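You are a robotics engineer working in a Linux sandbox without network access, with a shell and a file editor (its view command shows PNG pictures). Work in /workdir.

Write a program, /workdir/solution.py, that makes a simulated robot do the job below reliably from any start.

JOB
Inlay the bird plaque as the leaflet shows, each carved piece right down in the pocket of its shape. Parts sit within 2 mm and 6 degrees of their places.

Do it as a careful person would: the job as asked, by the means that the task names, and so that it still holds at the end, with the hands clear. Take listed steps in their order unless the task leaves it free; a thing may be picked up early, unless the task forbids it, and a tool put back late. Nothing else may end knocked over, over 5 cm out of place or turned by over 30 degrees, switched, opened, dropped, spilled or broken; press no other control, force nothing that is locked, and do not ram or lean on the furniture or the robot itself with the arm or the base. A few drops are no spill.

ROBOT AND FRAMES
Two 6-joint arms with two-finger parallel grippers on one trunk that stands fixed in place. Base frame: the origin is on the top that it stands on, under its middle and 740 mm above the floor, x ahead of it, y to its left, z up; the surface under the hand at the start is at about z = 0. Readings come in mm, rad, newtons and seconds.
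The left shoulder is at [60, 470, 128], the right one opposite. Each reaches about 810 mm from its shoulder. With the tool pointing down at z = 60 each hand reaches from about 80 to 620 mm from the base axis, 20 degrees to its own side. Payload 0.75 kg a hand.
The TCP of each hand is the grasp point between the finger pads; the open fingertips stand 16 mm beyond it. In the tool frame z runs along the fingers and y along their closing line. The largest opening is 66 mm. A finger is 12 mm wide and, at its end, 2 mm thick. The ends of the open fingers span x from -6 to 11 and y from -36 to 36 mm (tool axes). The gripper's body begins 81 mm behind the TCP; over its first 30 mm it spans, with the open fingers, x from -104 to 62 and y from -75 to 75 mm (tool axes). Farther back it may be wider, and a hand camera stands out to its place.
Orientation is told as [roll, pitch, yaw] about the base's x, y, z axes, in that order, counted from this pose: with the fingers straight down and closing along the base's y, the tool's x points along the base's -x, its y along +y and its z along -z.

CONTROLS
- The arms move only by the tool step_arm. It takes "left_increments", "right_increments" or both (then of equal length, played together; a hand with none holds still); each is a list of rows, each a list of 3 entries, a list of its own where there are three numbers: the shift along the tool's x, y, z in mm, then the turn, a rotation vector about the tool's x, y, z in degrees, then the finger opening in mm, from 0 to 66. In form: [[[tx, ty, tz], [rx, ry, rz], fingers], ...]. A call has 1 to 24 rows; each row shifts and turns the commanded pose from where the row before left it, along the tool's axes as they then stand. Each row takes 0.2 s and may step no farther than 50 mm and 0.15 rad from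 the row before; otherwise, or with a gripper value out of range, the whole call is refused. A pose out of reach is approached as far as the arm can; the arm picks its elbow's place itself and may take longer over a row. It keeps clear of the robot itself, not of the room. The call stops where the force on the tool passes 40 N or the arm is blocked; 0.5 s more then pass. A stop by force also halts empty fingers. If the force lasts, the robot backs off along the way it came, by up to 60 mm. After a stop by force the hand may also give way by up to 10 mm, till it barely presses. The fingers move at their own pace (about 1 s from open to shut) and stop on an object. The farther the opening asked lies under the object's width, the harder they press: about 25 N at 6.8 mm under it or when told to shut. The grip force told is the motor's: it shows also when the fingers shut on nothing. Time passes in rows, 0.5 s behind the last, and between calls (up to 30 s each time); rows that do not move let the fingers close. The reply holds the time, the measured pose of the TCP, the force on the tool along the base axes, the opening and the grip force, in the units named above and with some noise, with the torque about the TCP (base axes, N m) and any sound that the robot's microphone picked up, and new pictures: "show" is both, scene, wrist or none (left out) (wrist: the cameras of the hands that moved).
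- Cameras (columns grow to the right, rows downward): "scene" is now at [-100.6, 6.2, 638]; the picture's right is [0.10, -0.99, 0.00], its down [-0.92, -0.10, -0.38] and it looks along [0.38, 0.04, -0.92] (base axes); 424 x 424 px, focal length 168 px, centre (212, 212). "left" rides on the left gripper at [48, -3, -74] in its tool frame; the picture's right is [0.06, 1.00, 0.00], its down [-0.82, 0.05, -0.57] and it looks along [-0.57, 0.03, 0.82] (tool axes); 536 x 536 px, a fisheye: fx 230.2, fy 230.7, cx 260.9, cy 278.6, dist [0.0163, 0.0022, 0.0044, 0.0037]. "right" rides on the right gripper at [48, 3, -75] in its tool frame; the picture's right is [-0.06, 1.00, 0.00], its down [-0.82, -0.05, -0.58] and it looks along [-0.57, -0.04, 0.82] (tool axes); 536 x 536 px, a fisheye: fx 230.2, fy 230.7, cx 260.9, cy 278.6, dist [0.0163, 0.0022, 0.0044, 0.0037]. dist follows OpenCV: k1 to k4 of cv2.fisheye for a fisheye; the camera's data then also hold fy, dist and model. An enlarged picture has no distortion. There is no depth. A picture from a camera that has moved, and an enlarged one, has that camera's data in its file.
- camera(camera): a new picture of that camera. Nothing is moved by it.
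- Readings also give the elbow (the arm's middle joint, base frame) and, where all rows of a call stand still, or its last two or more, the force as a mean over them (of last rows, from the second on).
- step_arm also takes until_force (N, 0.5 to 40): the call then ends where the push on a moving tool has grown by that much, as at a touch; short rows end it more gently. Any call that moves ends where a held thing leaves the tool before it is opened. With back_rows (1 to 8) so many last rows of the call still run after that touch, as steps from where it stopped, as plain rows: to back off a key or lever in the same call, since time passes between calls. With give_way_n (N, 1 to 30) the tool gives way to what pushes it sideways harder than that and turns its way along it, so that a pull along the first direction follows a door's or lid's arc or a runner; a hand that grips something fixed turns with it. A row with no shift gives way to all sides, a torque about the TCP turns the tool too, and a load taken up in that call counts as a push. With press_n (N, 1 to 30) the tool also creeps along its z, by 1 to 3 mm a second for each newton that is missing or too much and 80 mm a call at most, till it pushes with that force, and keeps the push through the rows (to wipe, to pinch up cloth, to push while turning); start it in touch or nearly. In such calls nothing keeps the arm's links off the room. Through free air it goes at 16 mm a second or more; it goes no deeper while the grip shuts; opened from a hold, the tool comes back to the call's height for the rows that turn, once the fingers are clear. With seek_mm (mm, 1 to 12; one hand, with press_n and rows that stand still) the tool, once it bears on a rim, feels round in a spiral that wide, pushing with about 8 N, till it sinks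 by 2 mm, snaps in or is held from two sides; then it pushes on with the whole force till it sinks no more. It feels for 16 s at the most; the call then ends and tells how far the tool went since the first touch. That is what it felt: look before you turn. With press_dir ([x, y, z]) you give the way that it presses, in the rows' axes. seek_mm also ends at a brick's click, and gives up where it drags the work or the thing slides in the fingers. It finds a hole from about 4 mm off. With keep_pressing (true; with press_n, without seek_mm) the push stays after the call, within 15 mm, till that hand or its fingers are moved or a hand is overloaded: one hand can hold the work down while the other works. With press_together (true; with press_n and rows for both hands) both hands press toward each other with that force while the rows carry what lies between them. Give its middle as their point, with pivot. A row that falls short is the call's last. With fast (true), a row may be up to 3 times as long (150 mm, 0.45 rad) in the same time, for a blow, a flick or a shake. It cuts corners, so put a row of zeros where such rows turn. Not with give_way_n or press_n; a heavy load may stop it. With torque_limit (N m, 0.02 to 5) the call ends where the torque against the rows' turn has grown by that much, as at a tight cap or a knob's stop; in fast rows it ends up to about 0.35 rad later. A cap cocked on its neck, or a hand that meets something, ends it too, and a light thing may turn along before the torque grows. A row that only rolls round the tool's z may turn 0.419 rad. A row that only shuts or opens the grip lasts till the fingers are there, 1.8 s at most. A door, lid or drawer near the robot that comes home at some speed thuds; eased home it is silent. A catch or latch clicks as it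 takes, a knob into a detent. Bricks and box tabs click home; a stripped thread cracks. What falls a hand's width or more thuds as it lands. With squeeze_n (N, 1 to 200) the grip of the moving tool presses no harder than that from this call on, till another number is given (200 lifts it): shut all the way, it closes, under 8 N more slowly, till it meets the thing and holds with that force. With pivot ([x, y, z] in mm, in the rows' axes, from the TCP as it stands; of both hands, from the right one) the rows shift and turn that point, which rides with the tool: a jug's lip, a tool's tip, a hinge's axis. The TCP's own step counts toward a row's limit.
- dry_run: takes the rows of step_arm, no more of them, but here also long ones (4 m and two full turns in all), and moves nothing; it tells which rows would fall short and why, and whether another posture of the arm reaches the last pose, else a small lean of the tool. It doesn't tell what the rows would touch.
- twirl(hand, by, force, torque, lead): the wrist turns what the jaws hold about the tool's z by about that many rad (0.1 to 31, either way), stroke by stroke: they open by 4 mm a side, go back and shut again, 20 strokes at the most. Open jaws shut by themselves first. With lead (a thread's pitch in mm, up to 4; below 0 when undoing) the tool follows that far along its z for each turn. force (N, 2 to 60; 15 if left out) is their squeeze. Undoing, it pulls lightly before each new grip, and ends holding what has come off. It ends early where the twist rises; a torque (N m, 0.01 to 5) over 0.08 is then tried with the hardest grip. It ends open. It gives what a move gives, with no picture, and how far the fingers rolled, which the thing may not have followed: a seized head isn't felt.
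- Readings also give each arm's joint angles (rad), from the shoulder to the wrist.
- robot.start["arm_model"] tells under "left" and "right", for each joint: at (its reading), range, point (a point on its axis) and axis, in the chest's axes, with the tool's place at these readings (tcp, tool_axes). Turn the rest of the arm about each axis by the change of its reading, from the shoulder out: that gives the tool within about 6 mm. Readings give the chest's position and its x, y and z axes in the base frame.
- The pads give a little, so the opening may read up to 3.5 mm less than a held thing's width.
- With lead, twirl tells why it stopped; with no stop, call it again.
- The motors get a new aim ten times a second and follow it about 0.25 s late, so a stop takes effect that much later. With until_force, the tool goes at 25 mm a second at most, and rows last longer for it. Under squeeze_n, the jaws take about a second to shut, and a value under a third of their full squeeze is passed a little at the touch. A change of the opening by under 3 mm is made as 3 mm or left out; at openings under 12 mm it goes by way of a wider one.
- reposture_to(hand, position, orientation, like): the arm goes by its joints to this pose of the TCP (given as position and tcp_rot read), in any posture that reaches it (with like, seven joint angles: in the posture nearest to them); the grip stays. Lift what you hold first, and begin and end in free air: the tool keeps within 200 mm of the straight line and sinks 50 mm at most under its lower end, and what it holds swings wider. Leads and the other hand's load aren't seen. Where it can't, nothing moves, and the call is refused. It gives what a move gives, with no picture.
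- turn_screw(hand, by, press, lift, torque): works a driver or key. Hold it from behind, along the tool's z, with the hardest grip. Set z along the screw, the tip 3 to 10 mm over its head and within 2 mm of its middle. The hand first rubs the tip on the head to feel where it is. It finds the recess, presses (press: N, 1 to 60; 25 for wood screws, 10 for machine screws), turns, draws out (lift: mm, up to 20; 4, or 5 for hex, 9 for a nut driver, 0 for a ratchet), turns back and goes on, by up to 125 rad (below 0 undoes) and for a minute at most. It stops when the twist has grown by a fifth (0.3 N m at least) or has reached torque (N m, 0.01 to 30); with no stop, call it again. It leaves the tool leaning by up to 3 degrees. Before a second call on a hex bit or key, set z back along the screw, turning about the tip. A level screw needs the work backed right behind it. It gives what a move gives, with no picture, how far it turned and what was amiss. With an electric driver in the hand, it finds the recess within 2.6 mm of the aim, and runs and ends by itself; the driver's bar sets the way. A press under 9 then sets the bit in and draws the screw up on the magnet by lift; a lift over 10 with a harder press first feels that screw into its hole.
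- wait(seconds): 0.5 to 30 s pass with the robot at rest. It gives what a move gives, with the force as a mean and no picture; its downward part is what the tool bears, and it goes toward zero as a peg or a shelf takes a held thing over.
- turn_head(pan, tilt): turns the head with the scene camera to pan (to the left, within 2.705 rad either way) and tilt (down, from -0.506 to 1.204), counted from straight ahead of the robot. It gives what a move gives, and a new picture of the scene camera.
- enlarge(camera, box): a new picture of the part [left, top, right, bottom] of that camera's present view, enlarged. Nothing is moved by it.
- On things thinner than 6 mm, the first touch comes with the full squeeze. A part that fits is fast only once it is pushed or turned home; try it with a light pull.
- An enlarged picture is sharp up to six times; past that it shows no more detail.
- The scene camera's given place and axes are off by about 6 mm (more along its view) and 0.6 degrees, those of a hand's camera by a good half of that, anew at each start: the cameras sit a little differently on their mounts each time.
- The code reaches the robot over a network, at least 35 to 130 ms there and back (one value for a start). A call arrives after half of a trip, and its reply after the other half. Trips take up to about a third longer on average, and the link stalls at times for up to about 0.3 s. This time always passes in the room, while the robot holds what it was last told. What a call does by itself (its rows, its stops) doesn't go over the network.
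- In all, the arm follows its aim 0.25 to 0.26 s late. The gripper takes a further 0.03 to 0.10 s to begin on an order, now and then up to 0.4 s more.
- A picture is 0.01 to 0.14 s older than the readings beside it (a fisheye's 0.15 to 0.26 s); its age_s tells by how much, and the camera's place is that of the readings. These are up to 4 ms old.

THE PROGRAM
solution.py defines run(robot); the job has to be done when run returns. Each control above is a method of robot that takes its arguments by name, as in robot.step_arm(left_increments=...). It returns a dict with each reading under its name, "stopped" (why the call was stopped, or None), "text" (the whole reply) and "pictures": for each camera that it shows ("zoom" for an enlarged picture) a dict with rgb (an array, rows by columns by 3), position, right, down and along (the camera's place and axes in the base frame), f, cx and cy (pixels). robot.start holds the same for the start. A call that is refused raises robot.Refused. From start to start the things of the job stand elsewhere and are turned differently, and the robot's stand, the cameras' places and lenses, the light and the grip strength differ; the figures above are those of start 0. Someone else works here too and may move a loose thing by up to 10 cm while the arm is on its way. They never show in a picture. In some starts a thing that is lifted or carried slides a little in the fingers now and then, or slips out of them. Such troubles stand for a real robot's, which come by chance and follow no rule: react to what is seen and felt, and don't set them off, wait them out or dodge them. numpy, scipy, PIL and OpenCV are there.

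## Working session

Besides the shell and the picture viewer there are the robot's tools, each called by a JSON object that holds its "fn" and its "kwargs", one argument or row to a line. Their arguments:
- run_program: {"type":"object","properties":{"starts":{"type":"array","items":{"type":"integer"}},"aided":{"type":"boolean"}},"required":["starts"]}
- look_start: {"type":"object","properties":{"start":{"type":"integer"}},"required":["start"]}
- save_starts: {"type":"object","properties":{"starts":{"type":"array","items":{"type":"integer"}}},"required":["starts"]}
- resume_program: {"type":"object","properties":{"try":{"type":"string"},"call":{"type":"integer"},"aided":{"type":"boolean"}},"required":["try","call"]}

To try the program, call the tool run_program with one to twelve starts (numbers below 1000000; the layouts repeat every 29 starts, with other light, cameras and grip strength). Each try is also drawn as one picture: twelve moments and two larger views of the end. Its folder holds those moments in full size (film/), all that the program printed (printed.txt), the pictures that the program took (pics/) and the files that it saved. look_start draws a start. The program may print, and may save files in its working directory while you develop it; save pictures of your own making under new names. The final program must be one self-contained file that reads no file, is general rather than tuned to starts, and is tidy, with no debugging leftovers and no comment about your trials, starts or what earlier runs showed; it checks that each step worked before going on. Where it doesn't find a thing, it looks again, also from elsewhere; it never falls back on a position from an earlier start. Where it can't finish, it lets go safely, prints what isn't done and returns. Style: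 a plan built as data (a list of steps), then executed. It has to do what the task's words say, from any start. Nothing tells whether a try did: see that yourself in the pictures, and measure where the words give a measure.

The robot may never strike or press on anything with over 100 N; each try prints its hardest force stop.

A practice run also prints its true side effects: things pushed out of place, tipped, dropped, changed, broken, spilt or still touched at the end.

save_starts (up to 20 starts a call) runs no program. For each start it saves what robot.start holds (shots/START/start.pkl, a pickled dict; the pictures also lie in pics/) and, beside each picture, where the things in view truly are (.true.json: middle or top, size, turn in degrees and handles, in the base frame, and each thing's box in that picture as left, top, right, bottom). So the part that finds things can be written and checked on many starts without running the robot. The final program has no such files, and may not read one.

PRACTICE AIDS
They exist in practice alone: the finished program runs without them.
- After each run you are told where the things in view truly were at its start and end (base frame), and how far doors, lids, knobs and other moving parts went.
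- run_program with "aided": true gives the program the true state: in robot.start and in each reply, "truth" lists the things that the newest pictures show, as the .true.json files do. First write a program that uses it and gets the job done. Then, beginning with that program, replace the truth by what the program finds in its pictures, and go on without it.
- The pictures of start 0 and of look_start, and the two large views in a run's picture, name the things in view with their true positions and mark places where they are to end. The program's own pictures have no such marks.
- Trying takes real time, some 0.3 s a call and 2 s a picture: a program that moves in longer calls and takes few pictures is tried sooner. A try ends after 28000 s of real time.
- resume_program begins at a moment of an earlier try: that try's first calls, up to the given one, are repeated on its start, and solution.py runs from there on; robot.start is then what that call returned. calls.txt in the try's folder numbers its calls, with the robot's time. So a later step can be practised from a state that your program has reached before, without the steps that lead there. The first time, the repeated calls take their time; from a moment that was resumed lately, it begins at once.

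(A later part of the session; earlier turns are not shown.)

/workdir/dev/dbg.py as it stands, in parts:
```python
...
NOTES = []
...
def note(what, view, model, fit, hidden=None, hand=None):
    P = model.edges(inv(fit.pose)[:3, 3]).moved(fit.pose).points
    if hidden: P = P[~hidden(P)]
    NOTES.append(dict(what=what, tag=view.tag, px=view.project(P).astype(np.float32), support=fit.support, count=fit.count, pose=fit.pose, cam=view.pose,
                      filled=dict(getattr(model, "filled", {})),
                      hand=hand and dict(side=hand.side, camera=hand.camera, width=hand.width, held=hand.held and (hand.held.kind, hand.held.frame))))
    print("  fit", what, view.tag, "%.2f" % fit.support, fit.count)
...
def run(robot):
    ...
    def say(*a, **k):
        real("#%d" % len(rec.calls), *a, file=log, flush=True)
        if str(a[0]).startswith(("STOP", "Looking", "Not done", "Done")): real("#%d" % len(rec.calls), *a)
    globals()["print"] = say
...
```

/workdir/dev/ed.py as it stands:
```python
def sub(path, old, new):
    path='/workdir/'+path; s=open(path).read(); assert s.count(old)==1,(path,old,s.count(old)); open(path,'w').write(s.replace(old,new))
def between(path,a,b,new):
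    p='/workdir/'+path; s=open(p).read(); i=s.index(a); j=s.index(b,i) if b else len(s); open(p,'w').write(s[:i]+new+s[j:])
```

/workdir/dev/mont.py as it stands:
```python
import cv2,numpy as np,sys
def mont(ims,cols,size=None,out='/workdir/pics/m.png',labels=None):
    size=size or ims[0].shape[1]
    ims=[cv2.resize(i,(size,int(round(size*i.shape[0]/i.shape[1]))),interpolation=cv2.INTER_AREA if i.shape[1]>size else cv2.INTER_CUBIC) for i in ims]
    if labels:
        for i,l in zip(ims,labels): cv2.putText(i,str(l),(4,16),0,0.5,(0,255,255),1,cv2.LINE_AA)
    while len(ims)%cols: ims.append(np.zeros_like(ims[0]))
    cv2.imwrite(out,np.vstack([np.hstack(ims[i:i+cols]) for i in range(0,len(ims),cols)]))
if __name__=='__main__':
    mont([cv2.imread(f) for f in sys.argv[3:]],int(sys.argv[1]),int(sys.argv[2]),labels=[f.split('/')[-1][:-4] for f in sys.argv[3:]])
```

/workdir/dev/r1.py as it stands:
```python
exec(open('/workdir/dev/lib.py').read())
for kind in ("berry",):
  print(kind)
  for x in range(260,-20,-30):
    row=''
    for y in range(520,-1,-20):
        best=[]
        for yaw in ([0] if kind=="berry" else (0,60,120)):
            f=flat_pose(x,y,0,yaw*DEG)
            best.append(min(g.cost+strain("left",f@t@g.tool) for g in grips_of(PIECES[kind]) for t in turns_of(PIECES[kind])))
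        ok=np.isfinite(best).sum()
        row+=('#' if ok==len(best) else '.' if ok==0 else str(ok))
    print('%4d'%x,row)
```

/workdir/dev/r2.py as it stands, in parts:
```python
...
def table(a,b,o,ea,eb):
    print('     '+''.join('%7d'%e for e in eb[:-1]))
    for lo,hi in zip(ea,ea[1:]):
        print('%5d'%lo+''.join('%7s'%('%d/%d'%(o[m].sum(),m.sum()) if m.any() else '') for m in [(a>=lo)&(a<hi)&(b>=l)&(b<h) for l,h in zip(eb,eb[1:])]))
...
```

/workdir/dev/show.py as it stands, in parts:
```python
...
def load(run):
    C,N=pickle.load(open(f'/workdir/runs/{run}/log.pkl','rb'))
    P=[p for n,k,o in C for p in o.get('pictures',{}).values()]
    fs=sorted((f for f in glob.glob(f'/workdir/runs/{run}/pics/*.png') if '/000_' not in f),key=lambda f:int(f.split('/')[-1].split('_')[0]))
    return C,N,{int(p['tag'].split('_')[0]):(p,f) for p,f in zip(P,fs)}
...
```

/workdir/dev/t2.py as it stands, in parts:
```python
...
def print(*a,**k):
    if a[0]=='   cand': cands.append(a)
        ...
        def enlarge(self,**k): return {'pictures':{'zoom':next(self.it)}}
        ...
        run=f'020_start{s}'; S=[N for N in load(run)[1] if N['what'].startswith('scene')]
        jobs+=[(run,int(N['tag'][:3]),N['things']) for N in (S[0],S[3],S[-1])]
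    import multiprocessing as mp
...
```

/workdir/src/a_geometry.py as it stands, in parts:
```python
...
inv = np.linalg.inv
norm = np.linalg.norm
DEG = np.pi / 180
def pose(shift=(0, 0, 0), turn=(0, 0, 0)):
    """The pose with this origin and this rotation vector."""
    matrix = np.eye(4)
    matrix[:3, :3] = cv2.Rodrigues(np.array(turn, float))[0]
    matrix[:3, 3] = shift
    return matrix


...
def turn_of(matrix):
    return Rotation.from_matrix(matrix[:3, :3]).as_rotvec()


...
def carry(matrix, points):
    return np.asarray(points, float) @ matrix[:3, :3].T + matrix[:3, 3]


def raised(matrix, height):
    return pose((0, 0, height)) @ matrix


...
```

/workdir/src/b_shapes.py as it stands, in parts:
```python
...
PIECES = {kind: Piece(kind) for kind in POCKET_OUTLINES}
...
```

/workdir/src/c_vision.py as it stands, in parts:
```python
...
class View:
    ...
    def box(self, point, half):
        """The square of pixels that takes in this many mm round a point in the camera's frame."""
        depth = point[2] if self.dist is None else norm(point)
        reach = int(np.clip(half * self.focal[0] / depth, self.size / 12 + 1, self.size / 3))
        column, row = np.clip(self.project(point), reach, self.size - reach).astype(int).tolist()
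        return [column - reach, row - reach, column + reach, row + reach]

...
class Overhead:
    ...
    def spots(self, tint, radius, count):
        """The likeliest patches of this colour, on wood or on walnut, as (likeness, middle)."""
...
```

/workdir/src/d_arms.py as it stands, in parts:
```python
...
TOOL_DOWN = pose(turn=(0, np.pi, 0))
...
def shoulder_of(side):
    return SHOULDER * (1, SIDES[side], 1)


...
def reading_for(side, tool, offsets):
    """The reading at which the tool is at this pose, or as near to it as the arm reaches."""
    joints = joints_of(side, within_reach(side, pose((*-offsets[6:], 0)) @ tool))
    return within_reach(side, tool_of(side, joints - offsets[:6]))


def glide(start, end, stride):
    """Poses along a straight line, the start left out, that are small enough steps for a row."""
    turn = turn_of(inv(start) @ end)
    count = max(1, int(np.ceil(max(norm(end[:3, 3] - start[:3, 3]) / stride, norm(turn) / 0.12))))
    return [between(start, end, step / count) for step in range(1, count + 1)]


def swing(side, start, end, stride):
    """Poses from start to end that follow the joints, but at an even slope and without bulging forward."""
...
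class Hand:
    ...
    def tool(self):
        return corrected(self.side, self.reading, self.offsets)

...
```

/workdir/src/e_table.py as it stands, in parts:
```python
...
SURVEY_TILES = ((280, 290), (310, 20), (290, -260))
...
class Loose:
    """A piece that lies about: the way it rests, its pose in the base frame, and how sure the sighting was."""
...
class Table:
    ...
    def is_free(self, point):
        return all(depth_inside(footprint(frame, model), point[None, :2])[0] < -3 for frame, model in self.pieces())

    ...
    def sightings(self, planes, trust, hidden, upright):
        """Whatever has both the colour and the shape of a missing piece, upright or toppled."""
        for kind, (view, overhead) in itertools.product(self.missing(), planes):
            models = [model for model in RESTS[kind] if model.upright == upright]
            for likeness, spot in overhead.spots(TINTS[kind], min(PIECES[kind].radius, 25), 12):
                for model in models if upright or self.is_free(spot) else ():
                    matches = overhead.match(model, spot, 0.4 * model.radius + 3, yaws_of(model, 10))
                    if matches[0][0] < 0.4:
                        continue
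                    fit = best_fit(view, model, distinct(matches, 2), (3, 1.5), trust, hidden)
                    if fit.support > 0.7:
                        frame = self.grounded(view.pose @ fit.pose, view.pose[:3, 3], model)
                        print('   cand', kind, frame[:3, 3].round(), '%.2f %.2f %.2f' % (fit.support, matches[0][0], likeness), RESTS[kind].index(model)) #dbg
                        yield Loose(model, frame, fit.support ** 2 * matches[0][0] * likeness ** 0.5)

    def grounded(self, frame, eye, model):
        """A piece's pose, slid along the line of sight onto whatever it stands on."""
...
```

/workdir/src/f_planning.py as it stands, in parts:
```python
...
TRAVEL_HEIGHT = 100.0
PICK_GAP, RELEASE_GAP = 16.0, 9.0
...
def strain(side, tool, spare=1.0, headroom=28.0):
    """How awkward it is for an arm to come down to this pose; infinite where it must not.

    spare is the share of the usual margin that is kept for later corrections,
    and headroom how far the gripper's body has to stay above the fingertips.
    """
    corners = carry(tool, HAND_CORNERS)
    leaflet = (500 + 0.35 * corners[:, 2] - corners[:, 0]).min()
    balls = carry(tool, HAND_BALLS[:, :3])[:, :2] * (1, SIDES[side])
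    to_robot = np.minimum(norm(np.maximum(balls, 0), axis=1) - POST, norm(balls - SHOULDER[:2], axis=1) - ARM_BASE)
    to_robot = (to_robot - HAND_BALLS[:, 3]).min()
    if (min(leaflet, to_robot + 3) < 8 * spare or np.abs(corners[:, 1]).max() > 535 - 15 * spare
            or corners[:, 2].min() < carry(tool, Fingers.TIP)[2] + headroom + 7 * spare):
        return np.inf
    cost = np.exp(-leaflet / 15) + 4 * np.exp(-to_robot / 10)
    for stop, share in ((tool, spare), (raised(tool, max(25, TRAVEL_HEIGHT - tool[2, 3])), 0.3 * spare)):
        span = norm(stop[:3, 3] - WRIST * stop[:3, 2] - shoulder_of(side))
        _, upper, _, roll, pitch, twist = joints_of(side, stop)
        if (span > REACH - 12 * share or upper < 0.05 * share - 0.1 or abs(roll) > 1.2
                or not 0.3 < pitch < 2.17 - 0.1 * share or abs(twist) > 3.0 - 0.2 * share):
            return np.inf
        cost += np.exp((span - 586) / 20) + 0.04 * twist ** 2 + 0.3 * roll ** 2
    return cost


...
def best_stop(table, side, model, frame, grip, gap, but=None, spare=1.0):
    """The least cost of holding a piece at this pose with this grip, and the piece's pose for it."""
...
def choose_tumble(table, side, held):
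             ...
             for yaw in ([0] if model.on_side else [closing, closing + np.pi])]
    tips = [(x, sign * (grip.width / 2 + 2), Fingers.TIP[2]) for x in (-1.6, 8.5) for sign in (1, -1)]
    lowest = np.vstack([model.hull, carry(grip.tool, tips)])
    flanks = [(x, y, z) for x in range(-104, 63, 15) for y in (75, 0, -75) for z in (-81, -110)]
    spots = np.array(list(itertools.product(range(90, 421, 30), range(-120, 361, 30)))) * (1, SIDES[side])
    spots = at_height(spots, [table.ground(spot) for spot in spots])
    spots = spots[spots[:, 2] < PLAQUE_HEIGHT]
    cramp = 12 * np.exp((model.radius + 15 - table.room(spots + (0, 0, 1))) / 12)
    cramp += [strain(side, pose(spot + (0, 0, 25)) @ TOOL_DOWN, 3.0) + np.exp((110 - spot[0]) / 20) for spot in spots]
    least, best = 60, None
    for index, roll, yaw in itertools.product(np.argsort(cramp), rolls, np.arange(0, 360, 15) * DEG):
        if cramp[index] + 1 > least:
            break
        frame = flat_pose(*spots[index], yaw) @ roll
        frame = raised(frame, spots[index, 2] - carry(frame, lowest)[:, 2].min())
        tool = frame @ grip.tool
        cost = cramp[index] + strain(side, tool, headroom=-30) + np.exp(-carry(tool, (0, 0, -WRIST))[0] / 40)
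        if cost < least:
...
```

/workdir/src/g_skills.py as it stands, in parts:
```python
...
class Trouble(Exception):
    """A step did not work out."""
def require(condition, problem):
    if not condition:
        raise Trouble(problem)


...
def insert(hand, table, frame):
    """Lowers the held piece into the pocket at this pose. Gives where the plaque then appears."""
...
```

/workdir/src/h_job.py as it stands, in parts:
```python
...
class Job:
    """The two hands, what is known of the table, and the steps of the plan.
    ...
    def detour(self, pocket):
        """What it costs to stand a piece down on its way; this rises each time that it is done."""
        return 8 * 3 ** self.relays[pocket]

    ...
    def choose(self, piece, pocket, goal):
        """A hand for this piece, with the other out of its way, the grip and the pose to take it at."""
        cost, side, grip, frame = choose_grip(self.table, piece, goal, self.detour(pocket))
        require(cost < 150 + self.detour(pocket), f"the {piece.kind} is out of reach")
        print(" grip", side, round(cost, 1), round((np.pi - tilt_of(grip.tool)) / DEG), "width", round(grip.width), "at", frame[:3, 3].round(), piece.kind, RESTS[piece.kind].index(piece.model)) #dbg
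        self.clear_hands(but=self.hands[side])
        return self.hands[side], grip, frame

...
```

```bash
cd /workdir; python3 - <<'EOF'
import sys,re; sys.path.insert(0,'dev')
from ed import sub,between
sub('src/f_planning.py','upper < 0.05 * share - 0.1','upper < 0.05 * share - 0.25')
sub('src/f_planning.py','''    cramp += [strain(side, pose(spot + (0, 0, 25)) @ TOOL_DOWN, 3.0) + np.exp((110 - spot[0]) / 20) for spot in spots]
''','''    cramp += np.exp((110 - spots[:, 0]) / 20) + np.exp((280 - norm(spots - shoulder_of(side), axis=1)) / 15)
    cramp += [strain(side, pose(spot + (0, 0, 25)) @ TOOL_DOWN, 3.0) for spot in spots]
''')
sub('src/e_table.py','''        """Whatever has both the colour and the shape of a missing piece, upright or toppled."""
''','''        """Whatever has the colour and the shape of a missing piece, upright or toppled.

        A piece that leans on something has neither shape, so its colour alone counts for a little.
        """
''')
sub('src/e_table.py','''                for model in models if upright or self.is_free(spot) else ():
''','''                if not upright and not self.is_free(spot):
                    continue
                if not upright and likeness > 0.45:
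                    frame = pose(spot - (0, 0, PIECES[kind].height))
                    yield Loose(PIECES[kind], self.grounded(frame, view.pose[:3, 3], PIECES[kind]), 0.1 * likeness)
                for model in models:
''')
sub('src/h_job.py','''        require(cost < 150 + self.detour(pocket), f"the {piece.kind} is out of reach")
''','''        if cost > 150 + self.detour(pocket):
            self.table.mistaken.append(piece)
            raise Trouble(f"the {piece.kind} is out of reach")
''')
EOF
python3 dev/r1.py; sed -i 's/(S\[0\],S\[3\],S\[-1\])/(S[-1],)/' dev/t2.py; OMP_NUM_THREADS=1 python3 dev/t2.py | grep -o "start. \|MISS([^)]*)\|FALSE([^)]*)\|[a-z]*2[34]>[^ ]*" | tr '\n' ' '
cat > dev/x_slip.py <<'EOF'
# practice harness: lets go of each piece once while carrying it, to exercise the recovery
_deliver = Job.deliver; DROPPED = set(); RNG = []
NAMES = {"body": "bird body", "wing": "bird wing", "tail": "bird tail"}
def truth_of(job, kind):
    things = []
    for tile in SURVEY_TILES:
        things += job.table.robot.enlarge(camera="scene", box=job.table.lens.box(carry(inv(job.table.lens.pose), (*tile, 20)), 245)).get("truth", [])
    return sorted({(tuple(x["centre"]), x["tilt"]) for x in things if x["name"] == NAMES.get(kind, kind)})
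def deliver(job, hand, pocket, goal):
    robot, t, side = hand.robot, job.table, hand.side
    if not RNG: RNG.append(np.random.default_rng(int(abs(robot.start["left_position"][0]) * 1000) + SEED))
    rng = RNG[0]
    if pocket not in DROPPED:
        DROPPED.add(pocket)
        if rng.random() < (1 if "berry" in pocket else SHARE):
            cost, frame = best_stop(t, side, hand.held.model, goal, hand.held.grip, RELEASE_GAP, spare=0.4)
            end = frame @ inv(hand.held.frame)
            if cost == np.inf: end = pose((goal[:3, 3] - hand.tool[:3, 3]) * (0.8, 0.8, 0)) @ hand.tool
            up, over = (raised(tool, max(0, TRAVEL_HEIGHT - tool[2, 3])) for tool in (hand.aim, end))
            path = glide(hand.aim, up, 20) + swing(side, up, over, 35)
            k = int(rng.integers(0, max(1, min(20, len(path) - 3))))
            commands = [hand.command] + [reading_for(side, a, hand.offsets) for a in path[:k + 4]][:24]
            steps = [inv(a) @ b for a, b in zip(commands, commands[1:])]
            rows = [[s[:3, 3].tolist(), (turn_of(s) / DEG).tolist(), 0.0 if i < k else hand.width + 5] for i, s in enumerate(steps)]
            o = robot.step_arm(**{side + "_increments": rows}); hand.note(o); hand.command = commands[-1] if not o["stopped"] else hand.reading
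            hand.held = None
            print("DROP", pocket)
            raise Trouble("DROPPED " + pocket)
    _deliver(job, hand, pocket, goal)
Job.deliver = deliver
_search = search_piece
def search_piece(hand, expected, guess):
    found = _search(hand, expected, guess)
    things = hand.robot.calls[-1][2].get("truth", [])
    mine = sorted(((norm(np.array(x["centre"][:2]) - guess[:2, 3]), x["tilt"], x["centre"]) for x in things if x["name"] == NAMES.get(expected.kind, expected.kind)))
    print("  TRUTH", mine[:1]); NOTES[-1]["truth"] = mine[:1]
    return found
SEED, SHARE = 1, 0.6
EOF
sed -i 's/if str(a\[0\]).startswith(("STOP", "Looking", "Not done", "Done"))/if str(a[0]).startswith(("Not done", "Done")) or str(a[0]).startswith(("STOP", "Looking")) and "SEED" not in globals()/' dev/dbg.py; dev/build.sh dev/x_slip.py
```

```text
berry
 260 ..#########################
 230 ...########################
 200 ....#######################
 170 ......#####################
 140 .......####################
 110 ........###################
  80 .........##################
  50 .........################..
  20 .........###############...
 -10 ........###############....
start0  MISS(tail 90 (322.0, 142.0, 10.0) MISS(berry 90 (286.0, 109.0, 33.0) FALSE(berry 0 [325. 147.] 0.32) FALSE(tail 3 [284. 114.] 0.22) start1  MISS(short leaf 24 (314.0, -30.0, 31.0) FALSE(short leaf 0 [ 354. -505.] 0.09) start2  start3  MISS(long leaf 23 (420.0, -116.0, 12.0) MISS(berry 90 (27.0, 254.0, 9.0) FALSE(berry 0 [ 556. -102.] 0.05) 
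```

{"fn": "run_program", "kwargs": {
  "starts": [2,4,6,11],
  "aided": true
}}

```text
start 2: the program ran to its end; ended at 2044 s after 1527 calls; force stops 0; side effects: none; picture: runs/022_start2/film.png
truly, at the start (base frame, mm): walnut plaque middle [351.0, 16.0, 12.0], turned -74.0 degrees; bird body middle [401.0, 350.0, 16.0], turned -102.0 degrees; bird wing middle [411.0, 246.0, 15.0], turned -65.0 degrees; bird tail middle [325.0, 234.0, 16.0], turned -125.0 degrees; branch middle [281.0, 351.0, 15.0], turned -80.0 degrees; long leaf middle [401.0, -187.0, 15.0], turned -90.0 degrees; long leaf middle [400.0, -263.0, 15.0], turned -105.0 degrees; long leaf middle [400.0, -340.0, 15.0], turned -150.0 degrees; short leaf middle [296.0, -188.0, 15.0], turned -120.0 degrees; short leaf middle [296.0, -263.0, 15.0], turned -80.0 degrees; short leaf middle [296.0, -338.0, 15.0], turned -25.0 degrees; berry middle [160.0, 355.0, 9.0], turned 99.0 degrees; berry middle [260.0, 215.0, 15.0], turned -90.0 degrees; bird tray middle [355.0, 305.0, 8.0], turned -90.0 degrees; leaf tray middle [355.0, -265.0, 8.0], turned -90.0 degrees; leaflet middle [600.0, 20.0, 133.0], turned -90.0 degrees
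truly, at the end (base frame, mm): walnut plaque middle [349.0, 19.0, 12.0], turned -73.0 degrees; bird body middle [361.0, 31.0, 28.0], turned -73.0 degrees; bird wing middle [355.0, 20.0, 41.0], turned -72.0 degrees; bird tail middle [310.0, -18.0, 28.0], turned -73.0 degrees; branch middle [300.0, 41.0, 27.0], turned -81.0 degrees; long leaf middle [346.0, 89.0, 27.0], turned -58.0 degrees; long leaf middle [426.0, -23.0, 27.0], turned -108.0 degrees; long leaf middle [328.0, -61.0, 27.0], turned 147.0 degrees; short leaf middle [353.0, -112.0, 9.0], turned 138.0 degrees; short leaf middle [377.0, -45.0, 27.0], turned -153.0 degrees; short leaf middle [399.0, 104.0, 27.0], turned -38.0 degrees; berry middle [132.0, 369.0, 9.0], turned 63.0 degrees; berry middle [271.0, 8.0, 27.0], turned 26.0 degrees; bird tray middle [355.0, 305.0, 8.0], turned -90.0 degrees; leaf tray middle [353.0, -271.0, 8.0], turned -89.0 degrees; duster middle [321.0, -521.0, 19.0], its own corners [[269.0, -541.0, 7.0], [227.0, -469.0, 1.0], [317.0, -548.0, 45.0], [369.0, -599.0, 1.0]], 21% lying open
#1527 Not done: lower short leaf, upper berry

start 4: the program ran to its end; ended at 965 s after 788 calls; force stops 0; side effects: none; picture: runs/022_start4/film.png
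truly, at the start (base frame, mm): walnut plaque middle [361.0, -4.0, 12.0], turned -94.0 degrees; bird body middle [401.0, 350.0, 16.0], turned -102.0 degrees; bird wing middle [411.0, 246.0, 15.0], turned -65.0 degrees; bird tail middle [325.0, 234.0, 16.0], turned -125.0 degrees; branch middle [281.0, 351.0, 15.0], turned -80.0 degrees; long leaf middle [396.0, -194.0, 15.0], turned -92.0 degrees; long leaf middle [393.0, -270.0, 15.0], turned -107.0 degrees; long leaf middle [390.0, -346.0, 15.0], turned -152.0 degrees; short leaf middle [291.0, -191.0, 15.0], turned -122.0 degrees; short leaf middle [289.0, -266.0, 15.0], turned -82.0 degrees; short leaf middle [286.0, -341.0, 15.0], turned -27.0 degrees; berry middle [138.0, 303.0, 9.0], turned -37.0 degrees; berry middle [260.0, 215.0, 15.0], turned -90.0 degrees; leaf tray middle [348.0, -270.0, 8.0], turned -92.0 degrees; bird tray middle [355.0, 305.0, 8.0], turned -90.0 degrees; leaflet middle [615.0, 48.0, 133.0], turned -89.0 degrees
truly, at the end (base frame, mm): walnut plaque middle [360.0, -3.0, 12.0], turned -94.0 degrees; bird body middle [375.0, 4.0, 28.0], turned -94.0 degrees; bird wing middle [366.0, -4.0, 41.0], turned -94.0 degrees; bird tail middle [311.0, -23.0, 28.0], turned -94.0 degrees; branch middle [323.0, 35.0, 27.0], turned -102.0 degrees; long leaf middle [312.0, -70.0, 27.0], turned 125.0 degrees; long leaf middle [418.0, -70.0, 27.0], turned -130.0 degrees; long leaf middle [383.0, 63.0, 27.0], turned -79.0 degrees; short leaf middle [438.0, 58.0, 27.0], turned -60.0 degrees; short leaf middle [291.0, 69.0, 27.0], turned 32.0 degrees; short leaf middle [363.0, -73.0, 27.0], turned -175.0 degrees; berry middle [283.0, 14.0, 27.0], turned 57.0 degrees; berry middle [437.0, -29.0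, 27.0], turned -87.0 degrees; bird tray middle [355.0, 308.0, 8.0], turned -91.0 degrees; leaf tray middle [348.0, -270.0, 8.0], turned -92.0 degrees; duster middle [321.0, -521.0, 19.0], its own corners [[269.0, -541.0, 7.0], [227.0, -469.0, 1.0], [317.0, -548.0, 45.0], [369.0, -599.0, 1.0]], 21% lying open
#788 Done: every piece is inlaid.

start 6: the program ran to its end; ended at 1144 s after 959 calls; force stops 0; side effects: none; picture: runs/022_start6/film.png
truly, at the start (base frame, mm): walnut plaque middle [313.0, 35.0, 12.0], turned -82.0 degrees; bird body middle [401.0, 350.0, 16.0], turned -102.0 degrees; bird wing middle [411.0, 246.0, 15.0], turned -65.0 degrees; bird tail middle [325.0, 234.0, 16.0], turned -125.0 degrees; branch middle [281.0, 351.0, 15.0], turned -80.0 degrees; long leaf middle [401.0, -187.0, 15.0], turned -90.0 degrees; long leaf middle [400.0, -263.0, 15.0], turned -105.0 degrees; long leaf middle [400.0, -340.0, 15.0], turned -150.0 degrees; short leaf middle [296.0, -188.0, 15.0], turned -120.0 degrees; short leaf middle [296.0, -263.0, 15.0], turned -80.0 degrees; short leaf middle [296.0, -338.0, 15.0], turned -25.0 degrees; berry middle [188.0, 335.0, 9.0], turned 67.0 degrees; berry middle [260.0, 215.0, 15.0], turned -90.0 degrees; leaf tray middle [355.0, -265.0, 8.0], turned -90.0 degrees; bird tray middle [355.0, 305.0, 8.0], turned -90.0 degrees; leaflet middle [606.0, 27.0, 133.0], turned -91.0 degrees
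truly, at the end (base frame, mm): walnut plaque middle [313.0, 34.0, 12.0], turned -82.0 degrees; bird body middle [327.0, 44.0, 28.0], turned -82.0 degrees; bird wing middle [320.0, 34.0, 41.0], turned -82.0 degrees; bird tail middle [270.0, 3.0, 28.0], turned -82.0 degrees; branch middle [269.0, 62.0, 27.0], turned -90.0 degrees; long leaf middle [321.0, 103.0, 27.0], turned -67.0 degrees; long leaf middle [383.0, -20.0, 27.0], turned -117.0 degrees; long leaf middle [281.0, -42.0, 27.0], turned 138.0 degrees; short leaf middle [376.0, 109.0, 27.0], turned -47.0 degrees; short leaf middle [230.0, 90.0, 27.0], turned 44.0 degrees; short leaf middle [330.0, -34.0, 27.0], turned -162.0 degrees; berry middle [234.0, 34.0, 27.0], turned 9.0 degrees; berry middle [393.0, 25.0, 27.0], turned -160.0 degrees; bird tray middle [361.0, 306.0, 8.0], turned -89.0 degrees; leaf tray middle [355.0, -265.0, 8.0], turned -90.0 degrees; duster middle [321.0, -521.0, 19.0], its own corners [[269.0, -541.0, 7.0], [227.0, -470.0, 1.0], [317.0, -547.0, 44.0], [369.0, -599.0, 1.0]], 21% lying open
#959 Done: every piece is inlaid.

start 11: the program ran to its end; ended at 1917 s after 1255 calls; force stops 0; side effects: none; picture: runs/022_start11/film.png
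truly, at the start (base frame, mm): walnut plaque middle [281.0, 27.0, 12.0], turned -95.0 degrees; bird body middle [401.0, 350.0, 16.0], turned -102.0 degrees; bird wing middle [411.0, 245.0, 15.0], turned -65.0 degrees; bird tail middle [325.0, 234.0, 16.0], turned -125.0 degrees; branch middle [282.0, 351.0, 15.0], turned -80.0 degrees; long leaf middle [401.0, -187.0, 15.0], turned -90.0 degrees; long leaf middle [400.0, -264.0, 15.0], turned -105.0 degrees; long leaf middle [400.0, -340.0, 15.0], turned -150.0 degrees; short leaf middle [296.0, -188.0, 15.0], turned -120.0 degrees; short leaf middle [296.0, -263.0, 15.0], turned -80.0 degrees; short leaf middle [296.0, -338.0, 15.0], turned -25.0 degrees; berry middle [161.0, 271.0, 9.0], turned -16.0 degrees; berry middle [260.0, 215.0, 15.0], turned -90.0 degrees; bird tray middle [355.0, 305.0, 8.0], turned -90.0 degrees; leaf tray middle [355.0, -265.0, 8.0], turned -90.0 degrees; leaflet middle [612.0, 13.0, 133.0], turned -93.0 degrees
truly, at the end (base frame, mm): walnut plaque middle [276.0, 36.0, 12.0], turned -93.0 degrees; bird body middle [390.0, 210.0, 25.0], turned -132.0 degrees; bird wing middle [411.0, 249.0, 15.0], turned -67.0 degrees; bird tail middle [227.0, 15.0, 28.0], turned -93.0 degrees; branch middle [238.0, 74.0, 27.0], turned -102.0 degrees; long leaf middle [334.0, -30.0, 27.0], turned -128.0 degrees; long leaf middle [298.0, 103.0, 27.0], turned -78.0 degrees; long leaf middle [229.0, -31.0, 27.0], turned 126.0 degrees; short leaf middle [206.0, 107.0, 27.0], turned 32.0 degrees; short leaf middle [280.0, -33.0, 27.0], turned -173.0 degrees; short leaf middle [352.0, 98.0, 27.0], turned -58.0 degrees; berry middle [352.0, 12.0, 27.0], turned 151.0 degrees; berry middle [198.0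, 53.0, 27.0], turned -75.0 degrees; bird tray middle [354.0, 308.0, 8.0], turned -91.0 degrees; leaf tray middle [358.0, -270.0, 8.0], turned -90.0 degrees; duster middle [321.0, -522.0, 18.0], its own corners [[269.0, -541.0, 8.0], [226.0, -469.0, 1.0], [314.0, -550.0, 43.0], [366.0, -599.0, 1.0]], 21% lying open
#1255 Not done: body, wing
```

```bash
cd /workdir; cat > dev/rec.py <<'EOF'
"""recovery summary per pocket"""
import sys,re
for run in sys.argv[1:]:
    print('##',run); line=''; eventful=False
    def flush():
        if line and eventful: print(line)
    for l in open(f'/workdir/runs/{run}/log.txt'):
        n,_,t=l.strip().partition(' '); t=t.strip()
        if t.startswith('====='): flush(); line=n+' '+t[6:]+':'; eventful=False
        elif t.startswith('rests'):
            w=t.split(); s=[float(x) for x in re.findall(r'[\d.]+',t[t.index('['):])]; line+=f' {w[1]}>{w[3]}({max(s)*100:.0f})'
        elif t.startswith('TRUTH'):
            m=re.search(r'\), (\d+), \[',t) or re.search(r', (\d+), \[',t); line+='t'+(m.group(1) if m else '?')
        elif t.startswith('tumble ['): line+=' TUMBLE'; eventful=True
        elif t.startswith('RESULT'): line+=' R'
        elif t.startswith('Looking'): line+=' !'+n[1:]+':'+re.sub(r'the |DROPPED.*|is |was |long |short ','',t[15:])[:24]; eventful=True
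        elif t.startswith('relay'): line+=' relay'
    flush()
EOF
python3 dev/rec.py 022_start2 022_start4 022_start6 022_start11 | cut -c1-700
```

```text
## 022_start2
#68 wing: 0>0(95)t0 !87: 0>0(98)t0 R
#138 tail: 0>0(92)t0 !152: 5>5(86)t90 TUMBLE 0>0(94)t0 R
#370 lower long leaf: 0>0(97)t0 !376:leaf not where it was. 0>0(91)t0 !395: 0>0(96)t0 R
#435 upper short leaf: 0>0(91)t0 !450: 0>0(93)t0 R
#489 right short leaf: 0>0(96)t0 !504: 0>1(97)t180 1>1(99)t180 TUMBLE 4>1(86)t180 1>1(98)t180 TUMBLE 4>1(87)t180 1>1(99)t180 TUMBLE 4>1(97)t180 1>1(98)t180 TUMBLE 4>1(98)t? 1>1(99)t? TUMBLE 4>1(89)t180 1>1(97)t180 TUMBLE 4>1(99)t180 1>1(99)t180 TUMBLE 4>1(89)t? 1>1(99)t? TUMBLE 4>1(95)t180 1>1(98)t180 TUMBLE 4>4(94)t90 TUMBLE 0>0(98)t0 R
#823 lower short leaf: 0>1(90)t180 1>1(99)t180 !832:hand stopped at leaf. 0>1(86)t180 1>1(100)t180 !846:hand stopped at leaf. 0>1(84)t180 1>1(97)t180 !864:hand stopped at leaf. 0>1(86)t180 1>1(100)t180 !879:hand stopped at leaf. 0>1(88)t180 1>1(99)t180 !897:hand stopped at leaf. 0>1(88)t180 1>1(88)t180 !913:hand stopped at leaf. 0>1(83)t180 1>1(97)t180 !927:hand stopped at leaf. 0>1(89)t180 1>1(85)t180 !948:there no place to tip le 0>1(86)t180 1>1(88)t180 !979:there no place to tip le 0>1(87)t180 1>1(86)t180 !1009:there no place to tip le 0>1(100)t180 1>1(91)t180 !1047:there no place to tip le 0>1(100)t180 1>1(87)t180 !1082:there no place to tip le 0>1(99)t180 1>1(92)t180 !1117:there no plac
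#1155 upper berry: 0>0(86)t0 !1185: 0>0(91)t180 R
#1237 lower berry: 0>0(100)t0 !1252: 0>2(92)t90 !1259:berry out of reach. !1266:berry out of reach. !1269:berry out of reach. !1272:berry out of reach. !1275:berry out of reach. 2>1(49)t180 !1283:berry not where it was. 2>0(82)t180 0>0(83)t180 R
#1344 lower short leaf: 0>1(89)t180 1>1(92)t180 !1359:there no place to tip le 0>1(98)t180 1>1(93)t180 !1390:there no place to tip le 0>1(97)t180 1>1(92)t180 !1421:there no place to tip le 0>1(98)t180 1>1(93)t180 !1452:there no place to tip le
#1452 upper berry: R 0>0(60)t180 !1478:berry not where it was. 2>2(64)t180 !1499:berry not where it was. 2>1(62)t180 !1512:berry not where it was. !1517:berry out of reach.
## 022_start4
#33 body: 0>0(92)t0 !51: 0>0(87)t0 R
#99 wing: 0>0(97)t0 !113: 0>0(98)t0 R
#156 tail: 0>0(95)t0 !170: 1>1(99)t180 TUMBLE 3>3(91)t90 TUMBLE 0>0(100)t0 R
#299 left long leaf: 0>0(88)t0 !306:leaf not where it was. 0>0(98)t0 R
#475 right short leaf: 0>0(94)t0 !490: 0>0(98)t0 R
#545 lower short leaf: 3>3(85)t90 TUMBLE 0>1(100)t180 1>1(97)t180 TUMBLE 4>4(89)t90 TUMBLE 0>0(94)t0 R
#650 upper berry: 0>0(91)t0 !667: 0>0(98)t0 R
#712 lower berry: 0>0(95)t0 !725: 0>0(80)t0 R R
## 022_start6
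#33 body: 0>0(94)t0 !49: 0>0(100)t0 !62:hand stopped at body. 0>0(93)t0 !76:hand stopped at body. 0>0(92)t0 !89:hand stopped at body. 0>0(100)t0 !104:hand stopped at body. 0>0(98)t0 R
#155 wing: 0>0(96)t0 !167: 0>0(98)t0 R
#258 tail: 0>0(94)t0 !269: 5>5(92)t90 TUMBLE 0>5(89)t90 5>5(85)t90 TUMBLE 0>0(95)t0 R
#587 right short leaf: 0>0(96)t0 !592:leaf not where it was. 0>0(100)t0 !609: 0>0(87)t0 R
#655 lower short leaf: 4>4(97)t90 TUMBLE 0>0(98)t0 R
#724 upper berry: 0>0(87)t0 !739: 0>2(74)t90 2>2(97)t90 TUMBLE 0>0(89)t? !812:hand stopped with berry. 0>0(95)t? R
#876 lower berry: 0>0(90)t0 !890: 2>2(79)t90 TUMBLE 0>0(85)t0 R
## 022_start11
#33 body: 0>0(90)t0 !46: 0>1(54)t36 !53:body not where it was. 0>0(53)t36 !62:body not where it was. !77:body out of reach. 2>4(81)t36 4>2(85)t36 2>2(87)t36 !103:body not where it was. !118:body out of reach. !137:no body to be seen. !156:no body to be seen. 4>3(83)t36 3>3(87)t36 !180:body not where it was. !199:no body to be seen. !218:no body to be seen. 4>3(83)t36 3>3(87)t36 !252:body not between fingers !271:no body to be seen. 4>3(82)t36 3>4(85)t36 4>2(85)t36 2>3(83)t36 !296:it not clear how body li
#296 wing: !301:body not inlaid. !304:body not inlaid. !307:body not inlaid. !310:body not inlaid. !313:body not inlaid. !316:body not inlaid. !319:body not inlaid. !322:body not inlaid. !325:body not inlaid. !328:body not inlaid. !331:body not inlaid. !334:body not inlaid. !337:body not inlaid. !340:body not inlaid.
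#388 branch: 0>0(92)t0 !400: 0>0(88)t0 !420:hand stopped with branch 0>0(93)t0 R
#536 lower long leaf: 0>0(93)t0 !549: 0>0(98)t0 R
#593 upper short leaf: 0>0(96)t0 !607: 0>1(96)t180 1>1(95)t180 TUMBLE 3>5(95)t90 5>5(96)t90 TUMBLE 0>0(96)t0 0>0(97)t0 R
#708 right short leaf: 4>4(91)t90 !722: 4>4(97)t90 TUMBLE 0>0(97)t0 R
#794 lower short leaf: 2>4(90)t90 4>4(87)t90 TUMBLE 0>0(94)t0 R
#857 upper berry: 0>0(91)t0 !871: !877:hand stopped on its way. !883:hand stopped on its way. 0>0(92)t0 !927:hand stopped with berry. 0>0(91)t0 !983:hand stopped with berry. 0>0(87)t0 R
#1042 lower berry: 0>0(85)t180 !1057: 0>0(91)t0 !1092:hand stopped with berry. 0>0(92)t0 R
#1167 body: !1181:no body to be seen. !1200:no body to be seen. !1219:no body to be seen. !1238:no body to be seen.
#1238 wing: !1243:body not inlaid. !1246:body not inlaid. !1249:body not inlaid. !1252:body not inlaid.
```

```bash
cd /workdir; lg(){ awk -v a=$2 -v b=$3 '{n=substr($1,2)+0} n>=a&&n<=b' runs/$1/log.txt | grep -v "cand\|fit survey\|fit plaque" | cut -c1-${4:-130}; }; lg 022_start6 803 812; echo; lg 022_start11 412 420; echo; lg 022_start11 876 877;  lg 022_start11 921 927; lg 022_start11 1087 1092; echo; lg 022_start6 54 62 200; declare -f lg > dev/lg.sh
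```

```text
#803   lower 2 [0.92 -2.75 7.76 | -0.2 0.1 -0.5] astray 2.98 0
#805   lower 3 [1.90 -0.01 7.52 | 0.3 -0.2 -0.2] astray 1.94 0
#806   lower 4 [1.88 0.05 7.54 | 0.3 -0.4 -0.1] astray 1.90 0
#807   lower 5 [1.70 0.09 7.54 | 0.2 -0.4 -0.1] astray 1.72 0
#809   lower 6 [1.47 0.25 7.38 | -0.5 -0.4 0.1] astray 1.51 0
#810   lower 7 [0.24 0.92 7.26 | 0.0 -0.1 0.2] astray 0.98 0
#811   lower 8 [-0.46 0.47 7.44 | 0.1 0.1 0.2] astray 0.68 0
#812 Looking again: the hand was stopped with the berry.

#412   fit refit branch 412_zoom 0.82 137
#412   over grip [1.12 -0.35 2.07 | 0.1 0.2 0.4]
#416   at grip [0.51 0.26 0.98 | 0.2 0.3 0.0]
#419   fit refit branch 419_zoom 0.87 114
#419   held branch 0.87 moved [0.75 -0.11 -1.55 | -0.2 -1.9 0.2] width 13.6 15.1
#420 STOP left stopped in row 11 (left hand): the held thing left the tool; the commanded pose is now the measured one [-1. -3.  4
#420 Looking again: the hand was stopped with the branch.

#876 survey (array([290.,  23.]), -95) [array([361., 299.]), array([ 368., -272.])] [('berry', 0, [168.0, 265.0, 0.0], 0.69), ('be
#876 survey (array([290.,  23.]), -95) [array([361., 299.]), array([ 368., -272.])] [('berry', 0, [168.0, 265.0, 0.0], 0.69), ('be
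#876  grip left -0.1 10 width 18 at [168. 265.   0.] berry 0
#877 STOP left stopped in row 10 (left hand): the arm was blocked (upper arm on something outside); the commanded pose is now the 
#877 Looking again: the hand was stopped on its way.
#921   lower 9 [0.50 0.38 5.73 | -0.3 -0.1 -0.1] astray 0.65 0
#922   lower 10 [0.49 0.71 3.84 | -0.3 0.0 -0.2] astray 0.90 1
#923   lower 11 [0.69 0.73 1.95 | 0.3 -0.1 0.1] astray 1.02 1
#925   lower 12 [0.49 0.61 1.53 | 0.3 0.2 0.5] astray 0.87 1
#926   lower 13 [0.61 0.59 1.43 | 0.0 -0.1 0.9] astray 0.98 1
#927 Looking again: the hand was stopped with the berry.
#1087   lower 4 [0.10 -0.12 0.72 | -0.2 0.0 -0.3] astray 0.21 1
#1088   lower 5 [-0.02 -0.15 0.71 | -0.1 0.0 -0.3] astray 0.20 1
#1090   lower 6 [-0.12 -0.15 0.73 | -0.1 0.1 -0.4] astray 0.25 2
#1091   lower 7 [-0.22 -0.13 0.73 | -0.1 0.1 -0.4] astray 0.31 3
#1092 Looking again: the hand was stopped with the berry.

#54 survey (array([312.,  26.]), -82) [array([352., 290.]), array([ 353., -269.])] [('berry', 0, [188.0, 322.0, 0.0], 0.74), ('berry', 0, [260.0, 204.0, 6.0], 0.72), ('wing', 0, [407.0, 232.0, 6.0], 0
#54 survey (array([312.,  26.]), -82) [array([352., 290.]), array([ 353., -269.])] [('berry', 0, [188.0, 322.0, 0.0], 0.74), ('berry', 0, [260.0, 204.0, 6.0], 0.72), ('wing', 0, [407.0, 232.0, 6.0], 0
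#54  grip left 51.0 0 width 44 at [398. 272.   6.] body 0
#56   fit search body 056_zoom 1.00 218
#56   rests 0 -> 0 [1.0, 0.4, 0, 0, 0]
#56   TRUTH [(np.float64(15.277464085276765), 0, [403.0, 286.0, 16.0])]
#56   seen body [-4.69 3.35 0.72 | 0.3 -0.2 0.2]
#60   fit refit body 060_zoom 1.00 225
#60   over grip [-0.34 -0.33 1.08 | 0.2 -0.5 -0.3]
#62 Looking again: the hand was stopped at the body.
```

```bash
cd /workdir; python3 - <<'EOF'
import sys; sys.path.insert(0,'dev')
from show import load
import numpy as np,glob
C=load('022_start11')[0]
for n in (871,872,873,877,878,879,883,884,885,886):
    name,kw,o=C[n-1]
    if name=='step_arm': print(n,len(kw.get('left_increments',[])),o['stopped'] and o['stopped'][:90],o['left_position'],o['left_elbow'],np.round(o['left_joint angles'],2))
E=[]
for f in glob.glob('runs/0[12][0-9]_start*/log.pkl'):
    r=f.split('/')[1]
    if r<'015' or r.startswith('021'): continue
    C=load(r)[0]
    for s in ('left','right'):
        e=np.array([o[s+'_elbow'] for n,k,o in C if n=='step_arm' and s+'_elbow' in o])
        if len(e): E.append((r,s,np.abs(e[:,1]).max(),e[:,0].min()))
    for i,(n,k,o) in enumerate(C):
        if n=='step_arm' and o['stopped'] and 'blocked' in o['stopped']: print(r,i+1,o['stopped'][:80])
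print(sorted(E,key=lambda e:-e[2])[:5]); print(sorted(E,key=lambda e:e[3])[:4])
EOF
```

```text
871 9 None [346.9, 37.0, 102.3] [168.0, 310.1, 365.1] [0.98 0.49 0.   1.31 0.02 1.18 0.1 ]
872 2 None [346.8, 35.1, 102.7] [167.8, 309.0, 364.1] [0.98 0.49 0.   1.3  0.02 1.18 0.1 ]
873 14 None [330.3, 331.0, 269.9] [64.9, 466.9, 434.0] [ 0.44 -0.18  0.    1.63  0.05  1.69  0.06]
877 12 stopped in row 10 (left hand): the arm was blocked (upper arm on something outside); the c [201.2, 266.8, 134.9] [27.8, 520.0, 427.9] [ 1.   -0.39  0.    2.28 -0.04  1.14  0.54]
878 2 None [201.2, 266.6, 135.1] [27.8, 520.0, 427.9] [ 1.   -0.39  0.    2.28 -0.04  1.14  0.54]
879 9 None [329.0, 329.0, 273.2] [65.1, 468.0, 434.1] [ 0.45 -0.18  0.    1.62  0.05  1.7   0.07]
883 12 stopped in row 10 (left hand): the arm was blocked (upper arm on something outside); the c [201.4, 267.2, 136.7] [28.1, 520.2, 428.0] [ 1.   -0.39  0.    2.28 -0.06  1.15  0.55]
884 2 None [201.5, 266.9, 137.2] [28.1, 520.2, 428.0] [ 1.   -0.39  0.    2.28 -0.06  1.15  0.55]
885 9 None [329.0, 329.1, 272.4] [64.9, 466.9, 434.2] [ 0.45 -0.18  0.    1.62  0.05  1.7   0.07]
022_start2 1261 stopped in row 5 (left hand): the arm was blocked (upper arm on something outsid
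022_start2 1262 stopped in row 4 (left hand): the arm was blocked (upper arm on something outsid
022_start11 877 stopped in row 10 (left hand): the arm was blocked (upper arm on something outsi
022_start11 883 stopped in row 10 (left hand): the arm was blocked (upper arm on something outsi
[('022_start11', 'left', np.float64(520.2), np.float64(18.2)), ('022_start2', 'left', np.float64(513.0), np.float64(29.9)), ('018_start3', 'left', np.float64(510.9), np.float64(13.2)), ('022_start6', 'left', np.float64(507.8), np.float64(46.9)), ('022_start4', 'left', np.float64(501.2), np.float64(55.1))]
[('018_start12', 'left', np.float64(464.0), np.float64(7.1)), ('018_start3', 'left', np.float64(510.9), np.float64(13.2)), ('022_start11', 'left', np.float64(520.2), np.float64(18.2)), ('016_start46', 'left', np.float64(500.2), np.float64(26.0))]
```

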